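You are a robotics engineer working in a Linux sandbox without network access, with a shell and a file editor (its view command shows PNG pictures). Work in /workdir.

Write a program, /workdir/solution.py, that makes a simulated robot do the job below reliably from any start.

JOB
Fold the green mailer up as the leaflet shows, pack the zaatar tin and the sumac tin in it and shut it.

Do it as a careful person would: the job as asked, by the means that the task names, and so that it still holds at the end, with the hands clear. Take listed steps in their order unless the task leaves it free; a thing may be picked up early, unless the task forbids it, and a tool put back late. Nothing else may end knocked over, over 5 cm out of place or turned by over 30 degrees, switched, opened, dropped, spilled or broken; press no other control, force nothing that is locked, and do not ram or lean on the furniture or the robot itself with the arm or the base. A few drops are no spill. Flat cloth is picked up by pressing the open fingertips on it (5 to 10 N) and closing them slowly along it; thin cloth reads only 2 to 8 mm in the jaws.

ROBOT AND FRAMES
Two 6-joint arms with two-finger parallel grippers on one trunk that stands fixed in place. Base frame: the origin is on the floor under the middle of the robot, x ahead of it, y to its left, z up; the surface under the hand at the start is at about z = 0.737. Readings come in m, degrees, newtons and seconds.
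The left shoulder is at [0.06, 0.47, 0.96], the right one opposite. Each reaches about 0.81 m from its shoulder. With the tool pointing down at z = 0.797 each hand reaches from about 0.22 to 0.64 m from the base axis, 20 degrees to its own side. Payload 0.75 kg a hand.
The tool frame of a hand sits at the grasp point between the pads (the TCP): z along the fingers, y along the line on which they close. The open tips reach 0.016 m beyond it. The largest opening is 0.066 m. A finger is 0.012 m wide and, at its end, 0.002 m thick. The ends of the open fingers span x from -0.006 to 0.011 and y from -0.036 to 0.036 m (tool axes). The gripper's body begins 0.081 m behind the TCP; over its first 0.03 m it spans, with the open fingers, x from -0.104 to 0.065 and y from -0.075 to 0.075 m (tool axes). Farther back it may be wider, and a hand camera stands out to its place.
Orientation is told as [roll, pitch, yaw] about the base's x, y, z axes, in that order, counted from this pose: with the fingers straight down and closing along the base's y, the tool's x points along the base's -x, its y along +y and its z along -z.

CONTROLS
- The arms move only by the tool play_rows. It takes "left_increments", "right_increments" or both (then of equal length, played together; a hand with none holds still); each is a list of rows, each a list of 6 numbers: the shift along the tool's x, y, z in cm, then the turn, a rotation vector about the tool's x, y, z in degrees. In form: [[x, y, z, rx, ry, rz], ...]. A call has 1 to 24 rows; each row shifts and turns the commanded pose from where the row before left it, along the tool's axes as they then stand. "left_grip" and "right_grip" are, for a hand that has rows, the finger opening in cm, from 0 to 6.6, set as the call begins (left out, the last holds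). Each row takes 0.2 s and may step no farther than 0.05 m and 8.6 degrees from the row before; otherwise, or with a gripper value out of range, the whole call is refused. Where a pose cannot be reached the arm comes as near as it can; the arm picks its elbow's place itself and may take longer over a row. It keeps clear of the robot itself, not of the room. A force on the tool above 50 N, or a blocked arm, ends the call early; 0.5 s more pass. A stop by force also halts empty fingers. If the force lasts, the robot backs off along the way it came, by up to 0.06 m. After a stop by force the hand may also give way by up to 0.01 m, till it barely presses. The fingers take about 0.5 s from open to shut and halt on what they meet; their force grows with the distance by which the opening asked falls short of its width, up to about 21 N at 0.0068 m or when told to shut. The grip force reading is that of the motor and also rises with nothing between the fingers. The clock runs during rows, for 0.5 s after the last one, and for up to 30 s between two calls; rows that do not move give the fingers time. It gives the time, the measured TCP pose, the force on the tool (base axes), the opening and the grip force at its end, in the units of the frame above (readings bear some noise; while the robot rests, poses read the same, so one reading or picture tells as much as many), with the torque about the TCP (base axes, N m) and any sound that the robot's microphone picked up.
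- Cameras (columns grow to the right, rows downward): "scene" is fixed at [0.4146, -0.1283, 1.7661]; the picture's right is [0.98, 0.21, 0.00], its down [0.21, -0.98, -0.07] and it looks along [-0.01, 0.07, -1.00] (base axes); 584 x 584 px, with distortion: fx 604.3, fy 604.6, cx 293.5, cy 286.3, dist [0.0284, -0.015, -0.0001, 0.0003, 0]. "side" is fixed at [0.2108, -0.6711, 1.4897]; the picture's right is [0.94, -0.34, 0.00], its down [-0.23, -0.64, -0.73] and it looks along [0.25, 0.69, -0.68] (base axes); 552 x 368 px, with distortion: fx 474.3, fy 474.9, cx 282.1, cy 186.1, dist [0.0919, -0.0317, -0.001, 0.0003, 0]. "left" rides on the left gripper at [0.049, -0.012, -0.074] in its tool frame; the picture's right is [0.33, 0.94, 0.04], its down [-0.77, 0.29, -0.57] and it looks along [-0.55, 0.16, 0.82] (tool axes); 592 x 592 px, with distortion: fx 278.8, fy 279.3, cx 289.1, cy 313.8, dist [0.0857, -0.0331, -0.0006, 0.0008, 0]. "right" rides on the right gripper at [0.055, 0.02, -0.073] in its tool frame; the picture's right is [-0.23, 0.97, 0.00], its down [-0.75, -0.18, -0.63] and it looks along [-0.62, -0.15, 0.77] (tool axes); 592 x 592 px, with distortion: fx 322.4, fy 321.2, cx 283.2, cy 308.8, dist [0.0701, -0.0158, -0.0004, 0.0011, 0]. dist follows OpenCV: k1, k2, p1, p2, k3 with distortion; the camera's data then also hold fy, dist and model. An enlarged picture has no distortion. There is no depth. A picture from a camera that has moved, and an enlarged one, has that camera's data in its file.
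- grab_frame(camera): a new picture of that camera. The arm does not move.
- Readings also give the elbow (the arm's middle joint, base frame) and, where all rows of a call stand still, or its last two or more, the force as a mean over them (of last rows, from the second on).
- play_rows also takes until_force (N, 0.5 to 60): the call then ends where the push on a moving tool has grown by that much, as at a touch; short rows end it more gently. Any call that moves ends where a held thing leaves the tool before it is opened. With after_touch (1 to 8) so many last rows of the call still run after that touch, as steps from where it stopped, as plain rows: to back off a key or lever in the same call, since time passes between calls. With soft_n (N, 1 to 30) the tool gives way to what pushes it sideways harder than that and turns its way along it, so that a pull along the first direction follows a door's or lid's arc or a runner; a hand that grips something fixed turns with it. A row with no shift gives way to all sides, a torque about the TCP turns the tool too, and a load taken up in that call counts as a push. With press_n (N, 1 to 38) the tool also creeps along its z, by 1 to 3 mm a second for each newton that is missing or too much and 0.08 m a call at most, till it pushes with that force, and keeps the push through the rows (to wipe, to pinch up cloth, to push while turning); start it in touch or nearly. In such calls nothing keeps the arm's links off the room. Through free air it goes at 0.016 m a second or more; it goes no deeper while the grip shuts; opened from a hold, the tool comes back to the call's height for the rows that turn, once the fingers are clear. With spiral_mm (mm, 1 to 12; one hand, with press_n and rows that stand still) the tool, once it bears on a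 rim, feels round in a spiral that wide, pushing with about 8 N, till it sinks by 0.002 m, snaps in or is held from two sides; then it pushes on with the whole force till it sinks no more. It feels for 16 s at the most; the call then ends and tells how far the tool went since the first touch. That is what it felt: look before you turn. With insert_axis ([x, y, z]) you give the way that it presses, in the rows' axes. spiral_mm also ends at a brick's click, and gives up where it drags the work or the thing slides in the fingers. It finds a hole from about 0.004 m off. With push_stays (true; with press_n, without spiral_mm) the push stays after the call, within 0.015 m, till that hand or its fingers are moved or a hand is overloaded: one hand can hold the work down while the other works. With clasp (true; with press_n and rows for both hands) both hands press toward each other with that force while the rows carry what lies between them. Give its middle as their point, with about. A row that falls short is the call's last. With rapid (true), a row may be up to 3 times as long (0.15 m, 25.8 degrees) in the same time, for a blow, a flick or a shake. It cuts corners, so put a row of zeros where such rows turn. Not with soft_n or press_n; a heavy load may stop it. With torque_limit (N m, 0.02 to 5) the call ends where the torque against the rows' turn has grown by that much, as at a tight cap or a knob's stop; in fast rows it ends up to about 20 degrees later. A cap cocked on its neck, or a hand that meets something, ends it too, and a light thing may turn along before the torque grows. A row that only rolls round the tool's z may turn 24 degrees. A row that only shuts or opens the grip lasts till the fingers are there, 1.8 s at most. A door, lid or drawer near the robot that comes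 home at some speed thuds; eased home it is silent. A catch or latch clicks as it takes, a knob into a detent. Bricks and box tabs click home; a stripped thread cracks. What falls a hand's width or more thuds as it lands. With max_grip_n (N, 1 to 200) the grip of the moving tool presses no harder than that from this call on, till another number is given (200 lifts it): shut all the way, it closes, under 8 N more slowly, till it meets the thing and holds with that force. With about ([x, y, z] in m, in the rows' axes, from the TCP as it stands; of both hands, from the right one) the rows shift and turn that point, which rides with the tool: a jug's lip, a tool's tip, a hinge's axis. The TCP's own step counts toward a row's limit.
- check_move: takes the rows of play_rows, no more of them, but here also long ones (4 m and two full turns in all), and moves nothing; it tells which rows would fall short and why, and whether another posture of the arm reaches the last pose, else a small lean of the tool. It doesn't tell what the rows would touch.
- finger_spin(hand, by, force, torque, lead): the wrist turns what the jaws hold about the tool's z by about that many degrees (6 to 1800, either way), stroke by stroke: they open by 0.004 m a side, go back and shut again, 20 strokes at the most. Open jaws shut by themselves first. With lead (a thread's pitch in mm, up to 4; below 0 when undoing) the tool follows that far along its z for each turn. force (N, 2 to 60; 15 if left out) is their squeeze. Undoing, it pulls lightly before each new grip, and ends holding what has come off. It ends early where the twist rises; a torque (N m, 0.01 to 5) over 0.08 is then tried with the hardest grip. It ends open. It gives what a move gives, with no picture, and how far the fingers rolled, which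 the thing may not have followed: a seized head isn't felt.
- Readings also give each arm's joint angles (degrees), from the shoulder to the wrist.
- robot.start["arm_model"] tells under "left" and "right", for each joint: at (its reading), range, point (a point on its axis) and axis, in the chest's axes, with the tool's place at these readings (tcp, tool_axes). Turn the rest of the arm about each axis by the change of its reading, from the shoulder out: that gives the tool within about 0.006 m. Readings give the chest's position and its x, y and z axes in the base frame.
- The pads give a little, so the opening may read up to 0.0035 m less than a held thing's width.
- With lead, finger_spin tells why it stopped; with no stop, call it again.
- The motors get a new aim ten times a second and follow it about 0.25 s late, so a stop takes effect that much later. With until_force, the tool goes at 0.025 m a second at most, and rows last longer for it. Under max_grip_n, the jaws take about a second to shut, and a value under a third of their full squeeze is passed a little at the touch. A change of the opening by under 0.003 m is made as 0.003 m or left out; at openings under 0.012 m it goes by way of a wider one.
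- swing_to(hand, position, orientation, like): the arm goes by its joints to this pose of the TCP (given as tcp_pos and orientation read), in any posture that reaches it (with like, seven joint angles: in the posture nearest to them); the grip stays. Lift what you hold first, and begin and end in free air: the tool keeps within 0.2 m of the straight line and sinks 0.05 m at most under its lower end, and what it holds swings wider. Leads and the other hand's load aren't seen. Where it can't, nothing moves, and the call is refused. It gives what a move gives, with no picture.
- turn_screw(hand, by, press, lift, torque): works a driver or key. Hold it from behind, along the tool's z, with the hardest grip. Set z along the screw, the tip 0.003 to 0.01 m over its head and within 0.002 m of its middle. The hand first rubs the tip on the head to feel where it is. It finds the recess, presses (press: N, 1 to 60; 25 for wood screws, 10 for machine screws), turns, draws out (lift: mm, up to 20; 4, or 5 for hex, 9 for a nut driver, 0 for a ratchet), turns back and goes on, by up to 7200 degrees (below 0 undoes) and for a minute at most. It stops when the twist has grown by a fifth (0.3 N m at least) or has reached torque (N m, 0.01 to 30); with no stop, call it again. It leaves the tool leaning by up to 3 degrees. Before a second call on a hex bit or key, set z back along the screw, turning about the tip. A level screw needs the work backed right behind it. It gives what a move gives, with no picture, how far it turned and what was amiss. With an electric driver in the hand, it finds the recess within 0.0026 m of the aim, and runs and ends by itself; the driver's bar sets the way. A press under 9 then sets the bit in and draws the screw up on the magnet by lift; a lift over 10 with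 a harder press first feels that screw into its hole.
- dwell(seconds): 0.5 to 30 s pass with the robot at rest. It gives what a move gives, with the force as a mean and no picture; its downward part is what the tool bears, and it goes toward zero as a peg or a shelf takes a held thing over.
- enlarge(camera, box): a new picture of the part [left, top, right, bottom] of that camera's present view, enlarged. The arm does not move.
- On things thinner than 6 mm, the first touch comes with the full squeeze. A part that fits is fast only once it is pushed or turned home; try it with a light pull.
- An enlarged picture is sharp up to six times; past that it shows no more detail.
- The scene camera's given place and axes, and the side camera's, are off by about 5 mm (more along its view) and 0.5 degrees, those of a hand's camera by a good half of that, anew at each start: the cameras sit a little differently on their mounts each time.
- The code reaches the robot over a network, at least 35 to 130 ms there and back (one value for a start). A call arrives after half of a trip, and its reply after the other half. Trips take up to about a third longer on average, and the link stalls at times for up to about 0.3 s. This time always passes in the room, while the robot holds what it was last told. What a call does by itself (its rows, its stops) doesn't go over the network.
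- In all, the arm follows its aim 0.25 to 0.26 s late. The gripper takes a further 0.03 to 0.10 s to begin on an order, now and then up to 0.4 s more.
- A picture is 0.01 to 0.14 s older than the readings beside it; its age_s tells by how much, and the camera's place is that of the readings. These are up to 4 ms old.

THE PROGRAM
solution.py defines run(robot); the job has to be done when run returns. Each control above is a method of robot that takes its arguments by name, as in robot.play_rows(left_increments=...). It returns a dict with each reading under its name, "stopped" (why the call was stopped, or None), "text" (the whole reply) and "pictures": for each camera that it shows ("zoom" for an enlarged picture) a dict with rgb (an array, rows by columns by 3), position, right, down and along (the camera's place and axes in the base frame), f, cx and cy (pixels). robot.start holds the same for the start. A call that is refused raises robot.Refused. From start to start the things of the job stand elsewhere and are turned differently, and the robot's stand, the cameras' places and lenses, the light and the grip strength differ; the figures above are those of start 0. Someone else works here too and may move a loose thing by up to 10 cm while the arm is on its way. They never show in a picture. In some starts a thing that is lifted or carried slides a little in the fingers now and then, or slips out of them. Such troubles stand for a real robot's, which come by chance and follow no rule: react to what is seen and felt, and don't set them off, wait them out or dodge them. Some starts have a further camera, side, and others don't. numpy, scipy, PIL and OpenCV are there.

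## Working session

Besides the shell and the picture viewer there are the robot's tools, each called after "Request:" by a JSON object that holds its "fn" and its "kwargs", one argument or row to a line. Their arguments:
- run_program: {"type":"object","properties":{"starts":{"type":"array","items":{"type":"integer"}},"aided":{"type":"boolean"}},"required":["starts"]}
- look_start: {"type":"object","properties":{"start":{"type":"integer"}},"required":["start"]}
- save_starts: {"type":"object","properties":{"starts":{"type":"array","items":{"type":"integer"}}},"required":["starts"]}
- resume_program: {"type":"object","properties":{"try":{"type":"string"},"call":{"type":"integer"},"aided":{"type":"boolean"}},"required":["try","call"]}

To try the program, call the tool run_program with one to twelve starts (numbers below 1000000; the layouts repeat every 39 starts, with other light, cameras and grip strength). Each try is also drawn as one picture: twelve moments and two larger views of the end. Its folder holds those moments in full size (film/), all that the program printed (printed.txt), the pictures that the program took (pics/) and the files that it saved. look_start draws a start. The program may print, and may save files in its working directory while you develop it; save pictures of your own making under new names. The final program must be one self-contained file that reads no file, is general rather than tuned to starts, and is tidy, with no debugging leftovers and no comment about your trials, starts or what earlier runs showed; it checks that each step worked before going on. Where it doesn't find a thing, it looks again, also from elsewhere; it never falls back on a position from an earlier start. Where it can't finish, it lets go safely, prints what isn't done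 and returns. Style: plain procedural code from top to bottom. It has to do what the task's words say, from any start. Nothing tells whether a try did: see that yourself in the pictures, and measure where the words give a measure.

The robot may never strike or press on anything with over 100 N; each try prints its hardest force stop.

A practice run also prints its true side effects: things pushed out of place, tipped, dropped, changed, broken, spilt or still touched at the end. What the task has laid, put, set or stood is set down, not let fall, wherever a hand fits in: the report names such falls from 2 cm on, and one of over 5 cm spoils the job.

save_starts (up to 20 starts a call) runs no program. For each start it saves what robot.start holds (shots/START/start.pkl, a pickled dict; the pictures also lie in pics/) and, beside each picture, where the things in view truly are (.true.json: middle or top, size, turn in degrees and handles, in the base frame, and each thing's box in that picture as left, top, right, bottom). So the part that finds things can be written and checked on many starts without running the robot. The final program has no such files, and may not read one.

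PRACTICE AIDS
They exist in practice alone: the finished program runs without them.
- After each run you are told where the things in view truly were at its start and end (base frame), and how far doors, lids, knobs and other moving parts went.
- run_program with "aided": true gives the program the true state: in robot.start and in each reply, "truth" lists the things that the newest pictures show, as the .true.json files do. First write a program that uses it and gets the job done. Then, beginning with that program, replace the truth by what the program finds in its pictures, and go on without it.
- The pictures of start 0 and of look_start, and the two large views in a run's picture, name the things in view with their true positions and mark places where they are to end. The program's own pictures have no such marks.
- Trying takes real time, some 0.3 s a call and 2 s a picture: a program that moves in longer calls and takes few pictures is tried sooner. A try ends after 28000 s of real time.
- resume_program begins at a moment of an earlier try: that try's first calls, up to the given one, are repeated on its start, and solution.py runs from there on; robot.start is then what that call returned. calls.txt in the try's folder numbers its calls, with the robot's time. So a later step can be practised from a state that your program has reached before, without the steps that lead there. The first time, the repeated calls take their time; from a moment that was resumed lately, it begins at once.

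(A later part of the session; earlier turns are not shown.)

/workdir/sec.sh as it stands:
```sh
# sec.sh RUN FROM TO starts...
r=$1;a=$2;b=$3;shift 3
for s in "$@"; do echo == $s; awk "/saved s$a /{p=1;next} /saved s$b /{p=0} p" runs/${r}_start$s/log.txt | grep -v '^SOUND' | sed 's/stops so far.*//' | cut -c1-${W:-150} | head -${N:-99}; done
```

```bash
cd /workdir && W=150 sh sec.sh 107 8 9 63; W=150 sh sec.sh 107 10 11 63 71; ls runs/107_start108 runs/107_start108/film | head -50
```

```text
== 63
L26 topR=7/3 41
on Le[-3,0,-2]F[-3,3,7] box[-1,-3,-2,0,0] bearL=87 outerR=45 innerR=41 bearR=89
drawn Le[-1,3,-1]F[7,-2,14]  back=85 fearL=94 bearL=94
pressed Le[-2,3,-2]F[5,-1,22]  front=90 back=87
L27 front=90 back=85 bearL=87/93 topR=7/3 38
laid Re[1,6,3]F[-4,-3,5] box[-3,-3,-2,0,0] front=91 fearL=92 outerR=90 topR=9 innerR=63 bearR=90
('upright', 4, 23.5) Le[-2,2,-2]F[0,4,24]  fearL=94
(12, np.float64(64.1)) Re[-9,7,-3]F[-4,-4,13]  front=89 topR=14 innerR=87
(24, np.float64(63.3)) Re[-9,6,-1]F[-1,-1,27]  topR=26 innerR=79
(32, np.float64(57.2)) Re[-9,2,-5]F[2,0,33]  outerR=83 topR=90 innerR=21 bearR=89
(39, np.float64(57.2)) Re[-9,1,-4]F[4,4,42]  innerR=19 fearR=89
L28 fearL=90/94 bearL=88/95 outerR=49? topR=47 innerR=50/45 ERR[-1.4 -2.5 -0.6]t0 48
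level Re[1,5,11]F[-13,-18,24] box[-3,-4,-2,0,0] back=88 bearL=95 outerR=91 topR=49 innerR=45 fearR=98 bearR=99
(40, 42) Re[2,4,12]F[-12,-15,26] box[-2,-4,-2,1,0] fearL=95 bearL=96 topR=52 innerR=46 fearR=105 bearR=105
FAIL t 714.3 the inner wall does not go down lock_side_wall:1702 roll_in:1305
L29 front=53? back=67? outerL=-1 topL=-0 innerL=2 fearL=85 bearL=86 innerR=50/45 86
L30 front=52? back=66? outerR=51 topR=47 innerR=49/45 fearR=89 bearR=93/89 ERR[-0.1 -3.2 -0.3]t0 105
L31 innerR=50/45 bearR=93/89 [-5, -4, -1] 51
on Le[-5,1,-2]F[-6,5,8] box[-2,-2,-2,0,0] front=91 back=65 lid=0 fearL=86 bearL=87 outerR=50 topR=48 innerR=45 fearR=91 bearR=89
drawn Le[-2,3,-2]F[6,-1,13]  back=84 fearL=89 bearL=95
pressed Le[-3,4,-2]F[2,1,23]  back=85
L32 front=93 back=85 fearL=85/89 bearL=87/96 innerR=49/45 19
('upright', 4, 23.3) Le[-3,3,-1]F[0,2,24] box[-3,-3,-2,0,0] front=90 back=87 fearL=88
level Re[0,5,0]F[-4,-8,3]  outerR=90 topR=53 innerR=48
(40, 40) Re[1,1,-3]F[-2,-5,3]  outerR=89 topR=65 innerR=57
(40, 40) Re[-1,0,-3]F[1,0,4]  outerR=87 topR=74 innerR=66
(32, 32) Re[0,1,-2]F[1,2,4]  topR=80 innerR=74 fearR=89
(24, 23) Re[2,1,-2]F[0,-2,5]  outerR=90 topR=84 innerR=80 fearR=91
STOP Le[-3,3,0]F[-2,0,3] Re[0,-5,-2]F[0,-1,0] box[-3,-2,-2,0,0] front=89 fearL=90 bearL=96 topR=70 innerR=109 fearR=90 stopped in row 2 (right hand): 
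(16, 16) Re[-1,-2,-4]F[4,7,-4]  front=87 back=85 fearL=92 bearL=92
('shut', 8.6) Re[-3,1,-3]F[6,10,-9] box[-4,-2,0,0,1] outerL=1 fearL=94 bearL=94 innerR=110
(16, 0, 8.4, 7) Re[-3,0,-3]F[-2,-2,12] box[-4,-2,-2,0,0] bearL=93 topR=71
(27, 0, 8.6, 5) Re[-3,0,-1]F[-4,-6,26]  topR=74 innerR=106
(27, 6, 8.6, 1) Re[-3,0,-3]F[8,7,8]  topR=78 innerR=102
('shut', 8.6) Re[0,0,2]F[-8,-10,10] box[-5,-3,-2,0,0]
(19, 0, 8.6, 16) Re[0,0,1]F[9,10,6] 
(32, 0, 8.6, 16) Re[0,0,1]F[0,-4,24]  topR=79 innerR=101
(32, 6, 8.8, 12) Re[-1,0,-3]F[11,10,12]  heard: click, click
up Re[2,1,1]F[0,2,-5]  innerR=100
pressed Re[-2,-2,-2]F[0,-4,20] 
L33 front=96/88 fearL=85/94 bearL=88/93 outerR=88 topR=90/80 innerR=101? ERR[-0.9 -2.8  0.3]t0 169
L34 fearL=90 bearL=86 topR=90/80 innerR=90/100 54
== 63
L38 topL=10/27 innerL=31/16 fearL=87/91 topR=90/80 innerR=90/100 78
laid Le[-1,0,3]F[-4,5,4] box[-3,0,-2,-1,0] topL=41 innerL=20
(12, np.float64(60.5)) Le[-14,-3,-6]F[-4,4,8]  topL=77 innerL=26
(24, np.float64(57.5)) Le[-14,-1,-7]F[-5,6,26]  topL=99 innerL=16
(32, np.float64(57.1)) Le[-15,1,-6]F[-6,8,36]  fearL=92 bearL=91
(39, np.float64(57.0)) Le[-15,1,-5]F[6,-3,40] box[-3,-1,-2,-1,0]
L39 outerL=50? topL=45/55 innerL=28/16 topR=90/80 innerR=90/100 69
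level Le[-3,-2,1]F[-5,9,4] box[-4,0,-2,0,0] topL=79 innerL=20 fearL=90 bearL=90
(40, 40) Le[-3,2,-4]F[-4,8,2]  topL=98 innerL=24
(40, 40) Le[-3,0,-2]F[1,-3,6]  topL=99 innerL=36
(32, 31) Le[-1,-1,-3]F[2,-4,4] box[-3,-1,-2,0,0] innerL=55
(24, 25) Le[-1,-2,1]F[7,-10,-1] box[-3,-2,-2,0,0] outerL=89 topL=98 innerL=62
(16, 19) Le[-3,-3,1]F[5,-9,-3] box[-4,-1,-2,0,0] topL=81 innerL=87
('shut', 8.8) Le[-3,1,-1]F[4,-7,-5]  outerL=90 topL=72 innerL=108
(16, 0, 8.8, 8) Le[-3,0,-4]F[-2,4,12]  back=89 topL=81 innerL=99 heard: click, click
up Le[1,-1,0]F[0,0,-5] box[-3,-2,-2,-1,0] innerL=98
pressed Le[-2,0,-2]F[6,-7,21]  topL=95 innerL=86
L40 outerL=85/90 topL=86/94 innerL=99? topR=90/80 innerR=90/100 [1, -3, 0] 59
== 71
L32 innerL=29/33 fearL=86/90 innerR=90/86 ERR[-2.6  1.6 -1. ]t0 133
laid Le[1,1,1]F[-6,8,5] box[-5,0,-1,-2,0] topL=17 innerL=47
(12, np.float64(62.9)) Le[-11,-4,-4]F[-4,5,12]  topL=25 innerL=76
(24, np.float64(56.6)) Le[-11,1,-8]F[0,3,22]  outerL=84 topL=88 innerL=26 bearL=89
(32, np.float64(56.2)) Le[-12,3,-6]F[-1,1,30] box[-6,0,-1,-2,0] topL=90 innerL=22
(39, np.float64(56.1)) Le[-12,3,-6]F[4,-5,41]  topL=90 innerL=20 fearL=89
L33 outerL=49? topL=47 innerL=38 fearL=85/89 innerR=90/86 125
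level Le[-2,-3,1]F[-5,8,3] box[-4,0,-1,0,0] back=88 outerL=90 topL=56 innerL=44 bearL=90
(40, 40) Le[-2,2,-4]F[-4,8,2]  topL=73 innerL=52 fearL=90
(40, 40) Le[-3,2,-4]F[1,-2,4]  outerL=87 topL=80 innerL=60 fearL=89
(32, 30) Le[-2,1,-2]F[2,-3,4] box[-3,-1,-1,-1,0] outerL=88 topL=89 innerL=66
(24, 23) Le[-2,-1,-1]F[5,-9,-2]  innerL=75
STOP Le[-1,5,-1]F[-2,1,-1] Re[0,-5,-3]F[-1,-1,3] box[-2,-2,-1,-1,0] outerL=90 topL=70 innerL=104 stopped in row 2 (left hand): the held thing left the
(16, 16) Le[-1,1,-2]F[2,-4,-3] box[-2,-1,-1,-1,0]
('shut', 8.8) Le[-3,1,-5]F[7,-11,-3] box[-3,-1,-1,0,0] innerL=110
(16, 0, 9.0, 7) Le[-4,0,-1]F[-4,6,18]  back=89 topL=80 innerL=100 heard: click, click
up Le[1,0,0]F[1,0,-5] box[-2,-1,-1,0,0] innerL=100
pressed Le[-1,1,-3]F[2,0,19]  topL=86 innerL=93
L34 outerL=85/90 topL=85 innerL=82? fearL=85/90 innerR=90/86 ERR[-1.   3.5 -0.7]t0 [2, -3, 0] 86
runs/107_start108:
calls.txt
film
film.png
log.txt
look01.pkl
look02.pkl
look03.pkl
look04.pkl
look05.pkl
look06.pkl
look07.pkl
look08.pkl
look09.pkl
look10.pkl
look11.pkl
look12.pkl
look13.pkl
look14.pkl
look15.pkl
look16.pkl
look17.pkl
look18.pkl
look19.pkl
look20.pkl
look21.pkl
look22.pkl
look23.pkl
look24.pkl
look25.pkl
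look26.pkl
look27.pkl
look28.pkl
look29.pkl
look30.pkl
look31.pkl
look32.pkl
look33.pkl
look34.pkl
look35.pkl
look36.pkl
look37.pkl
look38.pkl
look39.pkl
pics
printed.txt
s1.pkl
s10.pkl
s2.pkl
s3.pkl
```

```bash
cd /workdir && cat src/g_main.py
```

```text
# ---------------------------------------------------------------- the job, step by step

def lift_panel(side, name, rest, push, *how):
    """Prises a panel up, harder each time, till its edge stays off the table; rest holds the angles to be expected then."""
    for more in (0, 0.5, 1.5, 0.5, 2.5):
        if slope(side, name) < 0.55 * rest[name]:
            prise_up(side, name, push + more, *how)
            look(side, rest)
    check(slope(side, name) >= 0.55 * rest[name], "the card does not come off the table")


def slide_blank(x, tolerance):
    """Brings the blank that far ahead; far to the right it is turned a little, which suits the right wrist."""
    goal = level((x, *S["box"][1:3, 3], -2 - S["box"][1, 3] / 17))
    for _ in range(3):
        if not close_to(goal, tolerance, 5):
            drag_blank(goal)
            look(1), look(-1)
    check(close_to(goal, tolerance, 5), "the blank does not slide to its place")


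def lift_back_wall():
    slide_blank(305, 20)
    hold_down(1, tool((-30, 65, 4), 28, 90, -90), 30)
    look(-1)
    lift_panel(-1, "back", {"back": 8.5}, 6, 2, (158, 98), {"back": 44}, 22, 30, 1, 22, (80, 90))
    work(-1, push_over(-1, "back", (158, 98), 22, 40, 1, 10, (75, 92), 88, 13, 2), 20)
    look(-1, {"back": 36})
    check(slope(-1, "back") > 25, "the back wall fell back")
    lift_off([1], 110)


def crease_back_wall():
    slide_blank(394, 12)
    hold_down(1, tool((-5, 180, 4), 28, 90, -90), 30, 60)
    work(-1, push_over(-1, "back", (158, 98), 25, 40, 1, 10, (80, 92), 142 + min(S["angles"]["lid"], 12), 20, 2), 20)
    check(look(-1, {"back": 68})["back"] > 55, "the back wall fell back")
    lift_off([1], 110)


def raise_front_wall():
    """Ends with the right hand holding the wall upright."""
    if S["angles"]["front"] > 36:
        return hold_front(-1)
    ear, over = ("front ear", 1), tool((-30, 150, 120), 27, 90, 90)
    work(1, over, 40)
    hold_down(1, tool((-9, 35, 4), 27, 90, 90), 32, 44)
    if look(-1)["front"] < 13:
        lift_panel(-1, ear, {ear: 20}, 6, 2, (55, 21), {ear: 45}, 0, 50, 1, 0, (84, 102))
        lift_by_ear(-1, 8, 1)
        check(look(-1, {"front": 21, ear: 32})["front"] >= 13, "the front wall fell back")
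    push_over(-1, "front", (55, -47), -16, 44, 1, 0, (82, 90), 86, 12, 5)
    upright = pinching("front", 90, (25, -52), -20, 1, {})
    pinch(-1, upright)
    work(-1, upright, force=(0, 0, -20))
    S["angles"]["front"] = 90
    lift_off([1], 110)
    work(1, over, 40)


def keep_front(side):
    """Sees to it that this hand holds the front wall, and has the other one look."""
    if opening(side) >= 7:
        hold_front(side, 25 + 5 * bool(S["locked"]))
    look(-side)


def fold_ears(side):
    if S["angles"]["back"] < 57 and S["angles"]["back ear", side] < 24:
        keep_front(1)
        work(-1, push_over(-1, "back", (158, 98), 25, 40, 1, 10, (80, 92), 96, 20, 1), 20)
        check(look(-1, {"back": 65})["back"] > 45, "the back wall fell back")
    keep_front(-side)
    for wall, goal, rest, posture in (("back", 75, 35, (46, 108, -85)), ("back", 172, 88, (26, 150, -152)),
                                      ("front", 168, 90, (21, 90, -160))):
        ear = (wall + " ear", 1)
        for _ in range(2):
            if as_left(side)[ear] < rest - 11:
                sweep_ear(side, wall, goal, posture)
                look(side, {ear: rest, "back": S["angles"]["back"]})
        check(as_left(side)[ear] >= rest - 15, f"the {wall} ear does not stay folded")


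def lift_side_wall(side):
    outer, top, inner = SIDE_WALL
    keep_front(-side)
    if as_left(side)[outer] < 30:
        lift_panel(side, inner, {top: 4, inner: 17}, 8, 3, (53.1, 16), {top: 24, inner: 34}, 0, 60, -1, 0, (84, 96))
        raise_side(side)
        check(look(side, {outer: 46, top: 7, inner: 36}, VIEWS[::-1])[outer] >= 30, "the side wall fell back")


def lock_side_wall(side):
    outer, top, inner = SIDE_WALL
    if S["locked"]:
        keep_front(-side)
    else:
        hold_front(side, 33, 12)
        look(-side)
        hold_ears(-side)
        let_go(side)
        angles = look(side, {"front": 90, "back": 87})
        check(angles["front"] > 68 and angles["back"] > 74, "the walls are not held upright")
    if as_left(side)[top] < 30:
        iron_top(side)
        look(side, {outer: 50, top: 46, inner: 45}, VIEWS[::-1])
    elif not S["locked"]:
        draw_upright(-side)
    S["clicks"] = 0
    together = roll_in(side)
    rest = (90, 90, 90) if S["clicks"] else (50, 46, 64)
    check(look(side, dict(zip(SIDE_WALL, rest)), VIEWS[::-1])[outer] > 76 and together, "the tabs did not catch")
    S["locked"] += as_left(side, dict.fromkeys(WALLS))
    S["angles"].update(dict.fromkeys(S["locked"], 90))
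    if opening(-side) >= 7:
        lift_off([-side], 100)
        look(-side, {("front ear", 1): 90, ("back ear", 1): 87})


def centre_box():
    keep_front(-1)
    carry(-1, level((375, 0, S["box"][2, 3], 0)))
    let_go(-1)
    look(-1)
    park(-1)


def keep_centred():
    """Brings back a box that has strayed, as long as its lid is open."""
    if S["angles"]["lid"] < 30 and not close_to(level((375, 0, 0, 0)), 50, 14):
        centre_box()


def pack(name):
    keep_centred()
    look(1)
    if not in_mailer(find_tin(name)):
        pack_tin(name)
    look(1)
    check(in_mailer(S["tins"][name]), f"the {name} tin stands beside the mailer")
    S["packed"][name] = apply(np.linalg.inv(S["box"]), S["tins"][name])


def fold_lid():
    keep_centred()
    look(-1)
    lid = look(1)["lid"]
    if lid < 30:
        fold_wings()
    else:
        work(1, [shifted(on_lid(lid), 20, 80, 60), shifted(on_lid(lid), 10, 0, 30)], 35, 0, rest=0)
        work(1, [on_lid(lid), on_lid(52)], 8, force=(0, 0, -2))
    angles = look(-1, {"lid": 52, ("wing", 1): 88, ("wing", -1): 88}, LID_VIEWS)
    check(min(angles["wing", side] for side in HAND) > 45, "a wing has stayed outside")
    if angles["tuck"] < 28:
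        bend_tuck()
    press_lid()
    for side in (-1, 1):
        angles = look(side, {"lid": 54, "tuck": 50}, LID_VIEWS)
    check(angles["lid"] > 36 and angles["tuck"] > 28, "the lid does not stay half shut")


def close_lid():
    if S["angles"]["lid"] <= 36:
        fold_lid()
    if S["angles"]["lid"] > 65 and S["angles"]["tuck"] < 70:
        raise_lid()
        look(1, {"lid": 54}, LID_VIEWS)
    if S["angles"]["lid"] <= 80:
        shut_lid()
    flaps = ("tuck", ("wing", 1), ("wing", -1))
    angles = look(1, dict.fromkeys(("lid", *flaps), 89), LID_VIEWS)
    check(angles["lid"] > 80 and min(map(angles.get, flaps)) > 50, "the lid sprang open")
    S["locked"] = list(PANELS)


def push_box_aside():
    """The open left fingers push the shut mailer to the right till the board's place is free."""
    goal = right_edge(board_home()) - 135
    if S["box"][1, 3] > goal + 15:
        path = [tool((0, y, 24), 26, 90, 90) for y in np.linspace(120, 101 + goal - S["box"][1, 3], 6)]
        park(-1)
        work(1, [shifted(path[0], y=10, z=100), shifted(path[0], z=20)], 35, 66, rest=0)
        work(1, path, 8)
        work(1, [shifted(path[-1], y=15), shifted(path[-1], y=50, z=100)], 20, rest=0)
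        S["box"] = S["box"] @ pose((0, goal - S["box"][1, 3], 0))
    park(1)
    look(-1)
    check(S["box"][1, 3] < goal + 30, "the mailer does not slide aside")
    park(-1)


def put_board_back():
    S.update(box=pose(), angles={}, tins={})
    gone = (board_home() - S["board"])[:3, 3]
    for slides in range(6):
        ends = apply(S["board"], [(-30, 0, 0), (30, 0, 0)])
        find_board([ends + gone * part for part in np.linspace(0, 1, 2 + int(np.linalg.norm(gone) / 40))])
        way = (board_home() - S["board"])[:3, 3] * (1, 1, 0)
        turn = (heading(board_home()) - heading(S["board"]) + 90) % 180 - 90
        log('home',way,round(turn))  # DEV
        if np.linalg.norm(way) < 25:
            if abs(turn) < 22:
                return park(1)
            gone = drag_board(np.array([0, 100, 0]))  # it can be steered only over some way
        elif slides % 2 or abs(turn) > 15 or abs((azimuth(way) - heading(S["board"]) + 45) % 90 - 45) < 18:
            gone = push_board(way, turn)
        else:
            gone = drag_board(way)
    raise Failed("the board does not slide back")


def withdraw():
    """Both hands let go and rise clear of the work."""
    for side in sorted(HAND, key=lambda side: -S["force"][side][2]):
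        start = here(side)
        if start[2, 3] < 145 or opening(side) < 60:
            move({side: start}, grip={side: min(66, opening(side) + 12)}, rest=2)
            move({side: [shifted(back_off(start, 25), z=12), shifted(back_off(start, 45), y=20 * side, z=80)]}, 12, rest=0)


def attempt(step, *arguments):
    """Does a step. Where it fails, the hands let go and look again, and it is begun anew."""
    for again in (True, True, False):
        try:
            return step(*arguments)
        except Failed as trouble:
            failed(step, trouble)  # DEV
            if not again:
                raise
        withdraw()
        if S["angles"]:
            names, views = (LID, LID_VIEWS) if step in (fold_lid, close_lid) else (WALLS, VIEWS[::-1])
            for side in HAND:
                locked = as_left(side, dict.fromkeys(S["locked"]))
                look(side, {name: as_left(side)[name] for name in names if name not in locked}, views)


STEPS = [("making room for the blank", make_room),
         ("truing the arms", calibrate),
         ("lifting the back wall", lift_back_wall),
         ("creasing the back wall", crease_back_wall),
         ("raising the front wall", raise_front_wall),
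         ("folding the left ears", fold_ears, 1),
         ("folding the right ears", fold_ears, -1),
         ("raising the right side wall", lift_side_wall, -1),
         ("locking the right side wall", lock_side_wall, -1),
         ("raising the left side wall", lift_side_wall, 1),
         ("locking the left side wall", lock_side_wall, 1),
         ("bringing the box to the middle", centre_box),
         ("packing the zaatar tin", pack, "zaatar"),
         ("packing the sumac tin", pack, "sumac"),
         ("folding the wings and the tuck flap", fold_lid),
         ("shutting the lid", close_lid),
         ("pushing the mailer off the board's place", push_box_aside),
         ("putting the board back", put_board_back)]


def run(robot):
    begin(robot)
    for done, (_, step, *arguments) in enumerate(STEPS):
        if not stage(robot, done): continue  # DEV
        try:
            attempt(step, *arguments)
        except (Failed, robot.Refused) as trouble:
            print(f"Stopped: {trouble}. Not done:", ", ".join(title for title, *_ in STEPS[done:][:2]))  # DEV [:2]
            try:
                withdraw()
            except (Failed, robot.Refused):
                print("The hands could not be taken clear.")
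            return
```

```bash
cd /workdir && cat src/b_box.py && cat dev.py 2>/dev/null || cat src/dev.py
```

```text
# ---------------------------------------------------------------- the mailer

def symmetric(half):
    return half + [(x, -y) for x, y in half[::-1]]


CARD, BOARD, TIN = 3.0, 10, 28  # thicknesses
TINS = ("zaatar", "sumac")
EAR = [(0, 3.5), (51, 3.5), (55, 7), (55, 37.5), (30.5, 51), (0, 53.5)]
WING = [(0, 2), (11.8, 5), (20.8, 12), (30.3, 23), (38.1, 36), (46.1, 52.5), (46.1, 92), (0, 108.5)]

# Each panel: its parent, its crease's place and heading in the parent's frame, and its outline in
# its own frame, in which x runs away from the crease and z points into the finished box.
PANELS = {
    "bottom": (None, (0, 0), 0, symmetric([(59, 93.2), (-59, 93.2)])),
    "front": ("bottom", (-59, 0), 180, symmetric([(44.4, 2.8), (47.2, 7.8), (55, 11), (55, 90), (0, 90)])),
    "back": ("bottom", (59, 0), 0, symmetric([(55, 90), (0, 90)])),
    "lid": ("back", (55, 0), 0, symmetric([(115, 82.3), (0, 82.3)])),
    "tuck": ("lid", (115, 0), 0,
             symmetric([(49.3, 55.6), (47.6, 64), (42.9, 71.2), (35.7, 75.9), (27.3, 77.6), (0, 77.6)])),
}
for g in HAND:
    PANELS["outer", g] = ("bottom", (0, 93.2 * g), 90 * g, symmetric([(55.1, 60.5), (0, 60.5)]))
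    PANELS["top", g] = (("outer", g), (55.1, 0), 0, symmetric([(6.9, 56.2), (0, 56.5)]))
    PANELS["inner", g] = (("top", g), (6.9, 0), 0, symmetric([(53.1, 53.5), (0, 56.2)]))
    PANELS["front ear", g] = ("front", (0, -90 * g), -90 * g, [(x, y * g) for x, y in EAR][::g])
    PANELS["back ear", g] = ("back", (0, 90 * g), 90 * g, [(x, -y * g) for x, y in EAR][::-g])
    PANELS["wing", g] = ("lid", (0, 82.2 * g), 90 * g, [(x, -y * g) for x, y in WING][::-g])
SIDE_WALL = [("outer", 1), ("top", 1), ("inner", 1)]
WALLS = ["front", "back", ("front ear", 1), ("back ear", 1)] + SIDE_WALL
LID = ["lid", "tuck", ("wing", 1)]


def panels(angles):
    """The frames of all panels in the mailer's frame, with the creases at these angles."""
    frames = {None: np.eye(4)}
    for name, (parent, (x, y), turn, _) in PANELS.items():
        c, s, C, Z = cos(turn), sin(turn), cos(angles.get(name, 0)), sin(angles.get(name, 0))
        frames[name] = frames[parent] @ [[c * C, -s, -c * Z, x], [s * C, c, -s * Z, y], [Z, 0, C, 0], [0, 0, 0, 1]]
    return frames


def crease(name, angles):
    """The frame of a panel as it would lie unfolded."""
    return panel(name, {**angles, name: 0})


def panel(name, angles):
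    return panels(angles)[name]


def pad(hinge, angle, point, rise, slant, gap, flip=1, turn=0):
    """The hand with the end of its outer pad at a point of a panel that stands at angle about hinge.

    The hand itself stands at the angle rise about the hinge, slants along it and is turned about the
    upright. The fingers are gap apart; flip is the direction along the hinge in which the camera sits.
    """
    z = -np.array([cos(rise) * cos(slant), sin(slant), sin(rise) * cos(slant)])
    y = -flip * np.array([-sin(rise), 0, cos(rise)])
    axes = rot("z", turn) @ np.c_[np.cross(y, z), y, z]
    return hinge @ pose(rot("y", -angle) @ point, axes) @ pose((0, -flip * gap / 2, 0))


import os;os.environ.update(OMP_NUM_THREADS="1");cv2.setNumThreads(1)
import pickle
np.set_printoptions(suppress=True,precision=1,linewidth=200)
TN={'front':'front wall','back':'back wall','lid':'lid','tuck':'tuck flap'}
for g,n in HAND.items():
    TN.update({('outer',g):n+' outer wall',('top',g):n+' wall top',('inner',g):n+' inner wall',('front ear',g):n+' front ear',('back ear',g):n+' back ear',('wing',g):n+' lid wing'})
def short(k): return k if isinstance(k,str) else k[0].replace('front ','f').replace('back ','b')+'.LR'[k[1]]
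def truth(r=None): return {t['name'].replace('green mailer','').strip():t for t in (r or S['reply']).get('truth',[])}
def true_box(r=None):
    T=truth(r);m=T[''];return level((*(np.array(m['centre'])*1000),m['yaw']+90))
def show(tag,hs=(),r=None):
    T=TR;m=truth(r).get('');A=S.setdefault('true',{});ch=[]
    for k,v in TN.items():
        if v in T and abs(T[v]['now']-A.get(k,0))>0.9: ch.append(f"{short(k)}={T[v]['now']:.0f}");A[k]=T[v]['now']
    b=''
    if m:
        d=difference(S['box'],true_box(r))[[0,1,2,5]].round().astype(int).tolist()+[m['tilt']]
        if d!=S.get('lastd'): b='box'+str(d).replace(' ','')
        S['lastd']=d
    f=lambda a:str(np.round(a).astype(int).tolist()).replace(' ','')
    log(tag,*['.LR'[g]+'e'+f((here(g)-aimed(g))[:3,3])+'F'+f(S['reply'][HAND[g]+'_wrist_force']) for g in hs],b,*ch,*[l for l in S['reply']['text'].split('\n') if l and not l.startswith(('left','right','chest','t:'))])
TR={};CNT=[0]
class Spy:
    def __init__(s,rb): s.rb=rb;s.start=rb and rb.start;s.Refused=rb and rb.Refused
    def __getattr__(s,n):
        def f(**k):
            r=getattr(s.rb,n)(**k);TR.update({k:dict(v,n=CNT[0]) for k,v in truth(r).items()} if 'truth' in r else {});CNT[0]+=n=='check_move'
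            if any(w in r['text'].lower() for w in('click','sound','thud','crack')): log('SOUND',{k:v for k,v in r.items() if 'sound' in k or 'hear' in k})
            return r
        return f
def save(tag='state'):
    pickle.dump({k:v for k,v in S.items() if k not in('robot',)},open(tag+'.pkl','wb'));log('saved',tag,'t',S['reply']['t'])
def load(robot,run,tag='state'):
    import glob
    S.update(pickle.load(open(f'/workdir/runs/{run}/{tag}.pkl','rb')));S['robot']=Spy(robot)
def snap(name='side',r=170):
    return zoom(name,apply(S['box'],[(x,y,z) for x in(-r*.7,r*.7) for y in(-r,r) for z in(0,r)]))
def tangles():
    T=TR;A=dict(S['angles'])
    for k,v in TN.items():
        if v in T: A[k]=T[v]['now']
    return A
def keep(p,tag):
    n=S['nk']=S.get('nk',0)+1
    pickle.dump(dict(pics=[{k:v for k,v in q.items() if k not in('smooth','card','trust')} for q in p],box=S['box'],angles=dict(S['angles']),tag=tag,true={k:TR[v]['now'] for k,v in TN.items() if v in TR and TR[v]['n']>CNT[0]-len(p)},hands={g:here(g) for g in HAND},gaps={g:opening(g) for g in HAND}),open(f'look{n:02d}.pkl','wb'))
def tlook(sides,tag=''):
    """aided stand-in for look()"""
    P=[hand_picture(g) for g in sides]+[snap('scene',215)];T=TR
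    if S.get('zs'): zshow('',sides[0])
    for k,v in TN.items():
        if v in T: S['angles'][k]=T[v]['now']
    if '' in T:
        tb=level((*(np.array(T['']['centre'])*1000),T['']['yaw']+90))
        if 'toff' not in S: S['toff']=S['box']@np.linalg.inv(tb)
        d=difference(S['box'],S['toff']@tb);S['box']=S['box']@level((d[0],d[1],0,d[5]))
    print('LOOK',tag,*[f'{short(k)}={v:.0f}' for k,v in S['angles'].items() if abs(v)>1.5 and abs(v-S.get('la',{}).get(k,0))>.9],'' in T and (d[[0,1,5]].round().astype(int).tolist(),T['']['tilt']));S['la']=dict(S['angles'])
    keep(P,tag)
def zshow(tag,g,cam='side'):
    hs=[g] if g else HAND
    if not S.get('zs'): return show(tag,hs)
    if not S.get('side',1): cam='scene'
    zoom(cam,apply(S['box'],[(x,y*g,z) for x in(-70,70) for y in(70,210) for z in(0,130)] if S['zs']==1 else [(x,y,z) for x in(-80,80) for y in(-110,110) for z in(0,190)]))
    if S['zs']==3: S['robot'].grab_frame(camera=HAND[-g or 1])
    show(tag,hs)
def guard(f):
    import traceback
    try: f()
    except Exception as e: print('EXC',repr(e)[:200],*[f'{t.name}:{t.lineno}' for t in traceback.extract_tb(e.__traceback__)[1:]])
def looked(before,exp,e):
    o=[]
    for k,v in S['angles'].items():
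        t=TR.get(TN[k]);t=t['now'] if t and t['n']>=CNT[0]-1 else None
        bad=t is not None and abs(t-v)>3
        if k in exp or abs(v-before[1].get(k,0))>4 or bad: o.append(f'{short(k)}={v:.0f}'+(f'/{t:.0f}' if bad else '?'*(t is None)))
    d=difference(before[0],S['box'])[[0,1,5]].round().astype(int).tolist();m=TR.get('')
    if m and m['n']>=CNT[0]-1:
        tb=level((*(np.array(m['centre'])*1000),m['yaw']+90));S.setdefault('toff',S['box']@np.linalg.inv(tb));er=difference(S['box'],S['toff']@tb)[[0,1,5]]
        if abs(er).max()>2.5 or m['tilt']: o.append(f"ERR{er}t{m['tilt']}")
    log('L%d'%S['nk'],*o,*([d] if max(map(abs,d))>2 else []),round(e))
def log(*a):
    print(*a,file=open('log.txt','a'))
    if OPT.get('talk'): print(*a)
def failed(step,e):
    import traceback
    a=('FAIL t',S['reply']['t'],str(e)[:110],*[f'{t.name}:{t.lineno}' for t in traceback.extract_tb(e.__traceback__)[1:] if t.name not in('work','move','play','check')])
    print(*a);print(*a,file=open('log.txt','a'));S['angles'] and snap('side' if S.get('side',1) else 'scene')
    S['fails']=S.get('fails',0)+1
    if OPT.get('stop') and S['fails']>=OPT['stop']: raise SystemExit
OPT={}
def stage(robot,n):
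    """OPT: run (state to load), first, last, set"""
    if n==0: S['robot']=Spy(robot);S['side']='side' in robot.start.get('pictures',{})
    if n<OPT.get('first',0) or n>OPT.get('last',99): return False
    if n==OPT.get('first',0):
        if 'run' in OPT: load(robot,OPT['run'],OPT.get('tag',f's{n}'))
        S.update(zs=0,verbose=0,fails=0,fine=None);S.update(OPT.get('set',{}))
    else: save(f's{n}')
    return True
_play=play
def play(commands,grip,**o):
    """S['fine']=(function name, rows): play in pieces and show each"""
    import inspect
    n=S.get('fine')
    if not n or n[0] not in [f.function for f in inspect.stack()]: return _play(commands,grip,**o)
    k=max(map(len,commands.values()))
    if k<n[2]: return _play(commands,grip,**o),show(('p',k,here(n[3])[:3,3].round().astype(int).tolist()),[n[3]])
    for i in range(0,k,n[1]):
        _play({g:c[i:i+n[1]] for g,c in commands.items()},grip,**o)
        zshow((i,here(n[3])[:3,3].round().astype(int).tolist(),(S['command'][n[3]]-read_pose(n[3]))[:3,3].round().astype(int).tolist()),n[3])
def zoom(name,around):
    C=S.setdefault('cameras',{})
    if name not in C: C[name]=S["robot"].grab_frame(camera=name)["pictures"][name]
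    whole=C[name];pixels=np.clip(project(whole, around, stated_pose(whole)), 0, whole["rgb"].shape[1::-1])
    return S["robot"].enlarge(camera=name, box=[int(v) for v in (*pixels.min(0), *pixels.max(0))])
```

```bash
cd /workdir && cat src/a_arm.py; grep -h "^level" runs/107_*/log.txt runs/102_*/log.txt | cut -c1-120
```

```text
"""Folds the green mailer, packs the two tins in it and shuts it.

Lengths are in mm, angles in degrees, forces in N. A hand is named by its side: +1 left, -1 right.
A hand's pose has the tool's axes and lies between the fingertips. Poses of the work are given in
the mailer's frame: origin in the middle of its bottom, x toward the lid, y to the left, z up.
"""
import re
from contextlib import suppress
from itertools import product

import cv2
import numpy as np
from scipy.ndimage import map_coordinates
from scipy.optimize import least_squares
from scipy.spatial.transform import Rotation

S = {}  # all that is known of the robot and the work


class Failed(Exception):
    """A step could not be done."""


def check(holds, trouble):
    if not holds:
        raise Failed(trouble)


# ---------------------------------------------------------------- geometry

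def cos(angle):
    return np.cos(np.radians(angle))


def sin(angle):
    return np.sin(np.radians(angle))


def rot(axes, angles):
    return Rotation.from_euler(axes, angles, degrees=True).as_matrix()


def pose(point=(0, 0, 0), axes=np.eye(3)):
    T = np.eye(4)
    T[:3, :3], T[:3, 3] = axes, point
    return T


def twist(x):
    """The pose made of a shift x[:3] and a rotation vector x[3:]."""
    return pose(x[:3], Rotation.from_rotvec(x[3:6], degrees=True).as_matrix())


def difference(A, B):
    """The twist that leads from A to B, in the axes of A."""
    D = np.linalg.inv(A) @ B
    return np.r_[D[:3, 3], Rotation.from_matrix(D[:3, :3]).as_rotvec(degrees=True)]


def apply(T, points):
    return np.asarray(points) @ T[:3, :3].T + T[:3, 3]


def shifted(T, x=0, y=0, z=0):
    return pose((x, y, z)) @ T


def back_off(T, distance):
    return T @ pose((0, 0, -distance))


def mirrored(T, side):
    """A pose laid out for the left side, taken to the given side."""
    M = np.diag([1.0, side, 1, 1])
    return M @ T @ M


def azimuth(vector):
    return np.degrees(np.arctan2(vector[1], vector[0]))


def heading(T):
    return azimuth(T[:, 0])


# ---------------------------------------------------------------- the arms

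HAND = {1: "left", -1: "right"}
DOWN = np.diag([-1.0, 1, -1])
TIP = pose((2.5, 0, 16))
UPPER_ARM, FOREARM, WRIST = np.array([59.55, 0, 300]), 300, 199.7
JOINT_LOW = np.array([-174, -103, 27, -174, 8, -174])
JOINT_HIGH = np.array([174, 69.5, 177, 174, 125, 174])
STIFFNESS = np.array([1.5, 5.9, 5.5, 0.3, 1.7, 0.25])  # N m per degree
HULL = [(x, y * g, z) for x, y, z in ((-35, 75, -86), (30, 75, -86), (66, 32, -76), (-107, 25, -100)) for g in HAND]
FRICTION = np.array([0.14, 0.18, 0.42, 0.1, 0.2, 0.11])  # degrees by which a joint trails


def shoulder(side):
    return np.array([60.0, 470 * side, 960])


def forward(side, q):
    """The hand's pose (base frame) at the joint angles q."""
    waist = rot("z", q[0])
    forearm = waist @ rot("y", q[1] + q[2] - 90)
    R = forearm @ rot("XYX", q[3:]) @ rot("y", 90)
    elbow = shoulder(side) + waist @ rot("y", q[1]) @ UPPER_ARM
    return pose(elbow + forearm[:, 0] * FOREARM + R[:, 2] * WRIST, R) @ TIP


def inverse(side, T):
    """The joint angles for a pose of the hand (base frame)."""
    w = apply(T @ np.linalg.inv(TIP), (0, 0, -WRIST)) - shoulder(side)
    out, far, upper = np.hypot(w[0], w[1]), np.linalg.norm(w), np.linalg.norm(UPPER_ARM)
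    rise = np.arctan2(w[2], out) + np.arccos(np.clip((upper**2 + far**2 - FOREARM**2) / (2 * upper * far), -1, 1))
    waist = np.degrees(np.arctan2(w[1], w[0]))
    lift = 90 - np.degrees(rise + np.arctan2(UPPER_ARM[0], UPPER_ARM[2]))
    dip = np.degrees(np.arctan2(upper * np.sin(rise) - w[2], out - upper * np.cos(rise)))
    wrist = Rotation.from_matrix(rot("ZY", [waist, dip]).T @ T[:3, :3] @ rot("y", -90))
    return np.r_[waist, lift, dip + 90 - lift, wrist.as_euler("XYX", degrees=True)]


def body_room(side, T):
    """How far the gripper's body keeps off the trunk, in truth and as the robot reads it, allowing for a push that lowers it."""
    read = forward(side, inverse(side, T) - S["offsets"][side])
    return (np.r_[apply(T, HULL), apply(read, HULL)][:, ::2] - (188, 852)).max(1).min()


def in_reach(side, T):
    q = inverse(side, T)
    return abs(forward(side, q) - T).max() < 0.1 and min(*(q - JOINT_LOW), *(JOINT_HIGH - q), body_room(side, T)) > 0


def reachable(side, T):
    """The pose itself (base frame), or else the least leaning of it that the arm reaches."""
    def leaning(x):
        return T @ twist(np.r_[0, 0, 0, x])

    def excess(x):
        q = inverse(side, leaning(x))
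        stretch = np.linalg.norm(apply(leaning(x) @ np.linalg.inv(TIP), (0, 0, -WRIST)) - shoulder(side)) - 598
        limits = np.r_[q - JOINT_HIGH, JOINT_LOW - q, stretch, -body_room(side, leaning(x))]
        return np.r_[x / 30, np.maximum(limits + 0.5, 0)]

    x = np.zeros(3) if in_reach(side, T) else least_squares(excess, np.zeros(3), diff_step=1e-3).x
    if np.linalg.norm(x) > 25 or not in_reach(side, leaning(x)):
        raise Failed(f"the {HAND[side]} arm does not reach")
    return leaning(x)


def between(side, A, B, part):
    """A pose on the straight way from A to B (base frame), on which the wrist never winds past its ends."""
    q = (1 - part) * inverse(side, A) + part * inverse(side, B)
    return pose((1 - part) * A[:3, 3] + part * B[:3, 3], forward(side, q)[:3, :3])


def lead(side, q, moving, force):
    """By how much the soft joints must be led to stand at q and push with that force at the tips."""
    waist = rot("z", q[0])
    forearm = waist @ rot("YX", [q[1] + q[2] - 90, q[3]])
    along = (forearm @ rot("y", q[4]))[:, 0]
    elbow = shoulder(side) + waist @ rot("y", q[1]) @ UPPER_ARM
    wrist = elbow + forearm[:, 0] * FOREARM
    axes = np.array([waist[:, 2], waist[:, 1], waist[:, 1], forearm[:, 0], forearm[:, 1], along])
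    pivots = np.array([shoulder(side), shoulder(side), elbow, wrist, wrist, wrist])

    def torques(point, push):
        return (np.cross(point - pivots, push) * axes).sum(1) / 1000

    weight = (torques(0.3 * shoulder(side) + 0.7 * elbow, (0, 0, 7.85)) * [0, 1, 0, 0, 0, 0]
              + torques((elbow + wrist) / 2, (0, 0, 7.35)) + torques(wrist + along * 100, (0, 0, 7.35)))
    sag = weight * [0, 0.15, 0.25, 0, 0, 0] + [0, 0, 0, 0, 0.2, 0]
    drag = moving * (FRICTION + abs(weight) * [0, 0.085, 0, 0, 0, 0])
    return sag + drag + torques(forward(side, q)[:3, 3], force) / STIFFNESS


def read_pose(side):
    reply, name = S["reply"], HAND[side]
    return pose(np.array(reply[name + "_tcp_pos"]) * 1000, rot("xyz", reply[name + "_orientation"]) @ DOWN) @ TIP


def joints(side):
    """The true joint angles: the readings with their calibrated offsets."""
    return inverse(side, read_pose(side)) + S["offsets"][side]


def here(side):
    """Where the hand is, in the mailer's frame."""
    return np.linalg.inv(S["box"]) @ forward(side, joints(side))


def aimed(side):
    """Where the hand was last sent, in the mailer's frame."""
    return np.linalg.inv(S["box"]) @ S["aim"][side]


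def opening(side):
    return S["reply"][HAND[side] + "_grip_width"] * 1000


def pin(side):
    """Makes an arm's command known by swinging it there. It is not known well at the start or after a stop."""
    if side in S["adrift"]:
        tcp, name = S["command"][side] @ np.linalg.inv(TIP), HAND[side]
        angles = Rotation.from_matrix(tcp[:3, :3] @ DOWN).as_euler("xyz", degrees=True)
        with suppress(S["robot"].Refused):
            S["reply"] = S["robot"].swing_to(hand=name, position=(tcp[:3, 3] / 1000).tolist(), orientation=angles.tolist(),
                                             like=S["reply"][name + "_joint angles"])
            S["adrift"].remove(side)


def guess_commands():
    """The robot holds its arms where they have come to stand."""
    for side in HAND:
        q = inverse(side, read_pose(side))
        S["command"][side] = forward(side, q + 0.75 * lead(side, q, 0, (0, 0, 0)))
    S["adrift"] = set(HAND)


def play(commands, grip):
    """Sends lists of commanded poses (base frame) as rows, after checking that none falls short."""
    while any(commands.values()):
        rows = {}
        for side, poses in commands.items():
            chain = np.array([S["command"][side]] + poses[:24]) @ np.linalg.inv(TIP)
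            rows[HAND[side] + "_increments"] = [(difference(A, B) * [0.1, 0.1, 0.1, 1, 1, 1]).tolist()
                                                for A, B in zip(chain, chain[1:])]
        verdict = S["robot"].check_move(**rows)["text"]
        if "short" in verdict:
            raise Failed(verdict)
        grips = {HAND[side] + "_grip": float(width) / 10 for side, width in grip.items()}
        S["reply"] = S["robot"].play_rows(**rows, **grips)
        S["clicks"] += str(S["reply"].get("heard")).count("click")
        stopped = "a hand has fallen short" if "out of reach" in S["reply"]["text"] else S["reply"]["stopped"]
        if not stopped:
            S["command"].update({side: poses[:24][-1] for side, poses in commands.items()})
            commands = {side: poses[24:] for side, poses in commands.items()}
            continue
        standing = dict(S["command"])
        guess_commands()
        show('STOP', HAND)  # DEV
        if "left the tool" not in stopped:
            for side in HAND:
                S["aim"][side], S["force"][side] = forward(side, joints(side)), np.zeros(3)
            raise Failed(stopped)
        # Card that springs away from between the fingers also ends a call: take it up where it ended.
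        done = int(re.search(r"\d+", stopped).group()) - 1
        count = max(map(len, commands.values()))
        commands = {side: commands.get(side, [standing[side]] * count)[done:] for side in HAND}


def move(paths, step=25, grip=None, force=None, rest=1):
    """Moves the hands through poses {side: pose or list}, at most step mm a row.

    force {side: vector or list} is what the tips are to push with at those poses.
    """
    paths = {side: [reachable(side, S["box"] @ T) for T in np.reshape(path, (-1, 4, 4))] for side, path in paths.items()}
    count = max(map(len, paths.values()))
    pushes = {side: np.broadcast_to((force or {}).get(side, 0.0), (count, 3)) @ S["box"][:3, :3].T for side in paths}
    before = {side: joints(side) for side in paths}
    commands = {side: [] for side in paths}
    aim, push = dict(S["aim"]), dict(S["force"])
    for i in range(count):
        ways = {side: difference(aim[side], paths[side][i]) for side in paths}
        rows = max(max(np.linalg.norm(way[:3]) / step, np.linalg.norm(way[3:]) / min(6, step),
                       np.linalg.norm(pushes[side][i] - push[side]) / 8) for side, way in ways.items())
        rows = max(1, int(np.ceil(rows)))
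        for side in paths:
            for part in np.arange(1, rows + 1) / rows:
                q = inverse(side, reachable(side, between(side, aim[side], paths[side][i], part)))
                change, before[side] = q - before[side], q
                S["moving"][side] = np.where(abs(change) > 0.03, np.sign(change), S["moving"][side])
                ahead = lead(side, q, S["moving"][side], push[side] + (pushes[side][i] - push[side]) * part)
                commands[side].append(forward(side, q + ahead - S["offsets"][side]))
            aim[side], push[side] = paths[side][i], pushes[side][i]
    chain = {side: [S["command"][side]] for side in paths}
    for targets in zip(*commands.values()):
        ways = [difference(chain[side][-1], T) for side, T in zip(paths, targets)]
        rows = 1 + int(max(max(np.linalg.norm(way[:3]) / 48, np.linalg.norm(way[3:]) / 8.4) for way in ways))
        for side, way in zip(paths, ways):
            chain[side] += [chain[side][-1] @ twist(way * (j + 1) / rows) for j in range(rows)]
    play({side: poses[1:] + poses[-1:] * rest for side, poses in chain.items()}, grip or {})
    S["aim"], S["force"] = aim, push


def tool(point, lean=0, toward=0, spin=0):
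    """Tips at point, the hand leaning toward that azimuth; at spin 0 the fingers close along y."""
    return pose(point, rot("ZYZ", [toward, lean, spin - toward]) @ DOWN)


def touch_down(poses, newtons):
    """Sets the fingertips {side: pose} down on what lies there. Gives the poses in which they bear.

    The joints give by up to a millimetre for each newton, so the push also finds a surface that lies lower.
    """
    move(poses, force={side: (0, 0, newtons / 2) for side in poses}, rest=0)
    move({side: [T] * 5 for side, T in poses.items()},
         force={side: [(0, 0, z * newtons) for z in (0.2, -0.1, -0.4, -0.7, -1)] for side in poses})
    for _ in range(5):
        found = {side: pose(here(side)[:3, 3], T[:3, :3]) for side, T in poses.items()}
        move(found, force={side: (0, 0, -newtons) for side in poses}, rest=0)
        if max((found[side] - here(side))[2, 3] for side in poses) < 1.2:
            break
        log('sinks', [(found[side] - here(side))[2, 3].round(1) for side in poses])  # DEV
    return found


def begin(robot):
    S.update(robot=robot, reply=robot.start, box=pose(), table=742, model=card_model())
    S.update(angles={}, locked=[], tins={}, packed={}, clicks=0)
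    for key in ("offsets", "mount", "moving"):
        S[key] = {side: np.zeros(6) for side in HAND}
    S["force"] = {side: np.zeros(3) for side in HAND}
    S["aim"], S["command"] = {side: read_pose(side) for side in HAND}, {}
    guess_commands()


def slide(paths, newtons):
    """Draws what lies under the pressing fingertips along these paths, and makes up for what it trails."""
    force = {}
    for side, path in paths.items():
        way = (path[-1] - path[0])[:3, 3]
        # An arm that stretches digs in if it meets more friction than it is led for, one that pulls if it meets less.
        stretches = way @ (path[0][:3, 3] - apply(np.linalg.inv(S["box"]), shoulder(side))) > 0
        force[side] = ((0.6 if stretches else 0.3) * way / (np.linalg.norm(way) + 2) - (0, 0, 1)) * newtons

    def on_surface(side, T):
        return shifted(T, z=(here(side) - T)[2, 3])

    for poses in zip(*paths.values()):
        move({side: on_surface(side, T) for side, T in zip(paths, poses)}, 10, force=force, rest=0)
        for side in paths:  # a hand that begins to dig in is eased
            force[side][2] += np.clip(0.4 * (S["reply"][HAND[side] + "_wrist_force"][2] - newtons - 8), 0, 6)
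    if len(paths) == 1:
        move({side: on_surface(side, shifted(path[-1], *(path[-1] - here(side))[:2, 3]))}, 5, force=force)


def lift_off(sides, height):
    """Takes the push away, then lifts the hands."""
    move({side: [here(side), shifted(here(side), z=8), shifted(aimed(side), z=height)] for side in sides}, rest=0)


def work(side, path, step=25, grip=None, force=(0, 0, 0), rest=1):
    """Moves one hand through poses laid out for the left side. A hand that holds the work down leans against its push."""
    paths, forces = {side: mirrored(np.reshape(path, (-1, 4, 4)), side)}, {side: np.array(force) * (1, side, 1)}
    holds = S["force"][-side] @ S["aim"][-side][:3, 2] > 16
    if holds and (forces[side][..., :2].any() or S["force"][-side][:2].any()):
        paths[-side] = [aimed(-side)] * len(paths[side])
        forces[-side] = forces[side] * (-0.6, -0.6, 0) + S["force"][-side] * (0, 0, 1)
    move(paths, step, None if grip is None else {side: grip}, forces, rest)


def hold_down(side, T, newtons=25, grip=40, height=70):
    """One hand comes down on the card at a pose laid out for the left side and stays pressing."""
    work(side, [shifted(T, z=height), shifted(T, z=15)], 35, grip, rest=0)
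    touch_down({side: mirrored(T, side)}, newtons)


level Re[0,3,0]F[-5,-6,3] box[-10,1,4,-1,0] front=90 bearL=97 outerR=90 topR=55 innerR=52
level Le[-1,-2,3]F[-6,12,5] box[-8,5,4,0,0] back=88 outerL=90 topL=55 innerL=45 fearL=90 bearL=90
level Re[-1,2,-1]F[-7,-10,7] box[-2,-2,3,0,0] outerR=90 topR=58 innerR=49 fearR=90 bearR=90
level Le[-3,-2,3]F[-6,10,4] box[-1,4,3,0,0] outerL=90 topL=52 innerL=47 fearL=90 bearL=90
level Re[-2,1,1]F[-4,-7,3] box[-6,2,-2,1,0] outerR=90 topR=53 innerR=48 bearR=90
level Le[-1,-3,10]F[-6,11,15] box[-3,8,-2,1,0] outerL=90 topL=48 innerL=46 fearL=90 bearL=90
level Le[0,-3,10]F[-8,13,13] box[-5,8,-2,0,0] topL=48 innerL=46
level Le[0,-4,10]F[-8,14,14] box[-5,8,-2,1,0] topL=48 fearL=90 bearL=90
level Re[1,5,11]F[-13,-18,24] box[-3,-4,-2,0,0] back=88 bearL=95 outerR=91 topR=49 innerR=45 fearR=98 bearR=99
level Re[0,5,0]F[-4,-8,3]  outerR=90 topR=53 innerR=48
level Le[-3,-2,1]F[-5,9,4] box[-4,0,-2,0,0] topL=79 innerL=20 fearL=90 bearL=90
level Re[0,2,1]F[-4,-8,5] box[-5,-6,-1,0,0] outerR=90 topR=57 innerR=46 bearR=90
level Le[-2,-3,1]F[-5,8,3] box[-4,0,-1,0,0] back=88 outerL=90 topL=56 innerL=44 bearL=90
level Re[1,3,1]F[-5,-8,4] box[-1,-2,1,1,0] outerR=90 topR=55 innerR=47 fearR=90 bearR=90
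level Le[-2,-3,2]F[-5,9,3] box[0,2,1,1,0] outerL=90 topL=55 innerL=47
level Re[-4,3,2]F[-4,-8,4] box[-3,-5,-1,-1,0] fearL=92 outerR=90 topR=54 innerR=46 bearR=90
level Le[-2,-5,2]F[-3,5,3] box[-3,-3,-1,0,0] outerL=90 topL=53 innerL=48 fearL=90 bearL=90
level Re[-1,2,1]F[-4,-6,4] box[-2,-1,0,0,0] fearL=89 outerR=90 topR=57 innerR=47
level Le[-1,-3,1]F[-4,9,2] box[-1,3,0,0,0] outerL=90 topL=56 innerL=46 bearL=90
level Re[0,2,1]F[-4,-7,3] box[0,1,-2,1,0] outerR=90 topR=56 innerR=43
level Le[-1,-3,1]F[-3,7,3] box[1,5,-2,0,0] outerL=90 topL=54 innerL=46 fearL=90
level Re[-1,2,0]F[-4,-6,2] box[-1,-1,-1,1,0] fearL=91 outerR=89 topR=56 innerR=48
level Le[-1,-1,0]F[-5,9,4] box[0,4,-1,0,0] outerL=90 topL=56 innerL=48 bearL=90
level Re[0,3,1]F[-4,-8,3] box[-1,-3,-3,0,0] lid=0 outerR=90 topR=52 innerR=48 fearR=90
level Le[-1,-3,2]F[-4,8,2] box[-1,0,-3,0,0] outerL=90 topL=51 innerL=48
level Re[-1,2,-1]F[-5,-6,3] box[-5,-1,2,0,0] outerR=90 topR=58 innerR=50 fearR=92 bearR=90
level Le[-1,-2,2]F[-6,10,4] box[-5,4,2,0,0] outerL=90 topL=56 innerL=43 bearL=90
level Re[-1,3,1]F[-5,-10,5] box[-4,-2,3,1,0] outerR=90 topR=55 innerR=48 bearR=90
level Le[-1,-2,2]F[-5,9,4] box[-3,3,3,0,0] outerL=90 topL=54 innerL=46 fearL=90 bearL=90
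level Re[-2,1,-1]F[-4,-6,3] box[-2,-3,0,0,0] lid=-0 outerR=90 topR=59 innerR=48
level Le[-2,-2,1]F[-4,8,6] box[-1,3,0,-1,0] outerL=90 topL=53 innerL=47 fearL=90 bearL=90
level Re[-1,1,1]F[-4,-8,3] box[-4,-3,3,-1,0] front=88 fearL=92 bearL=97 outerR=89 topR=57 innerR=48
level Le[-3,-2,1]F[-4,7,3] box[-4,2,3,0,0] outerL=90 topL=55 innerL=48
level Re[-1,2,2]F[-5,-9,6] box[-2,6,1,1,0] lid=-0 outerR=90 topR=55 innerR=47 fearR=90 bearR=90
level Le[0,-3,1]F[-6,12,6] box[-2,10,1,1,0] outerL=90 topL=57 innerL=43 fearL=90 bearL=90
level Re[-1,2,1]F[-4,-6,3] box[-6,-2,2,0,0] outerR=90 topR=55 innerR=50
level Le[-2,-2,2]F[-4,10,4] box[-6,3,2,-1,0] outerL=90 topL=54 innerL=47 bearL=90
level Re[-1,3,0]F[-5,-8,3] box[-6,-4,0,-1,0] outerR=90 topR=55 innerR=50 fearR=90 bearR=90
level Le[-2,-1,0]F[-5,10,3]  back=88 outerL=90 topL=57 innerL=46 fearL=90 bearL=90
level Re[0,3,0]F[-5,-8,5] box[-2,4,-3,2,0] outerR=90 topR=55 innerR=47 fearR=90 bearR=90
level Le[0,-3,3]F[-5,9,4] box[-1,8,-3,1,0] outerL=90 topL=52 innerL=46 fearL=90 bearL=90
level Re[-2,2,-2]F[-4,-8,2] box[-8,-2,1,1,0] back=88 outerR=90 topR=62 innerR=47 fearR=91 bearR=96
level Le[-4,-1,-1]F[-4,10,2] box[-7,1,1,0,0] outerL=88 topL=58 innerL=50
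level Re[0,4,1]F[-5,-6,3] box[0,-2,-1,0,0] outerR=90 topR=54 innerR=47 fearR=90 bearR=90
level Le[-2,-2,2]F[-5,11,2] box[-1,3,-1,0,0] outerL=90 topL=55 innerL=44
level Re[1,3,0]F[-4,-7,3] box[-1,-3,0,0,0] front=88 outerR=90 topR=58 innerR=47
level Le[-1,-3,1]F[-5,10,4] box[1,1,0,0,0] outerL=90 topL=59 innerL=43 fearL=90 bearL=90
```

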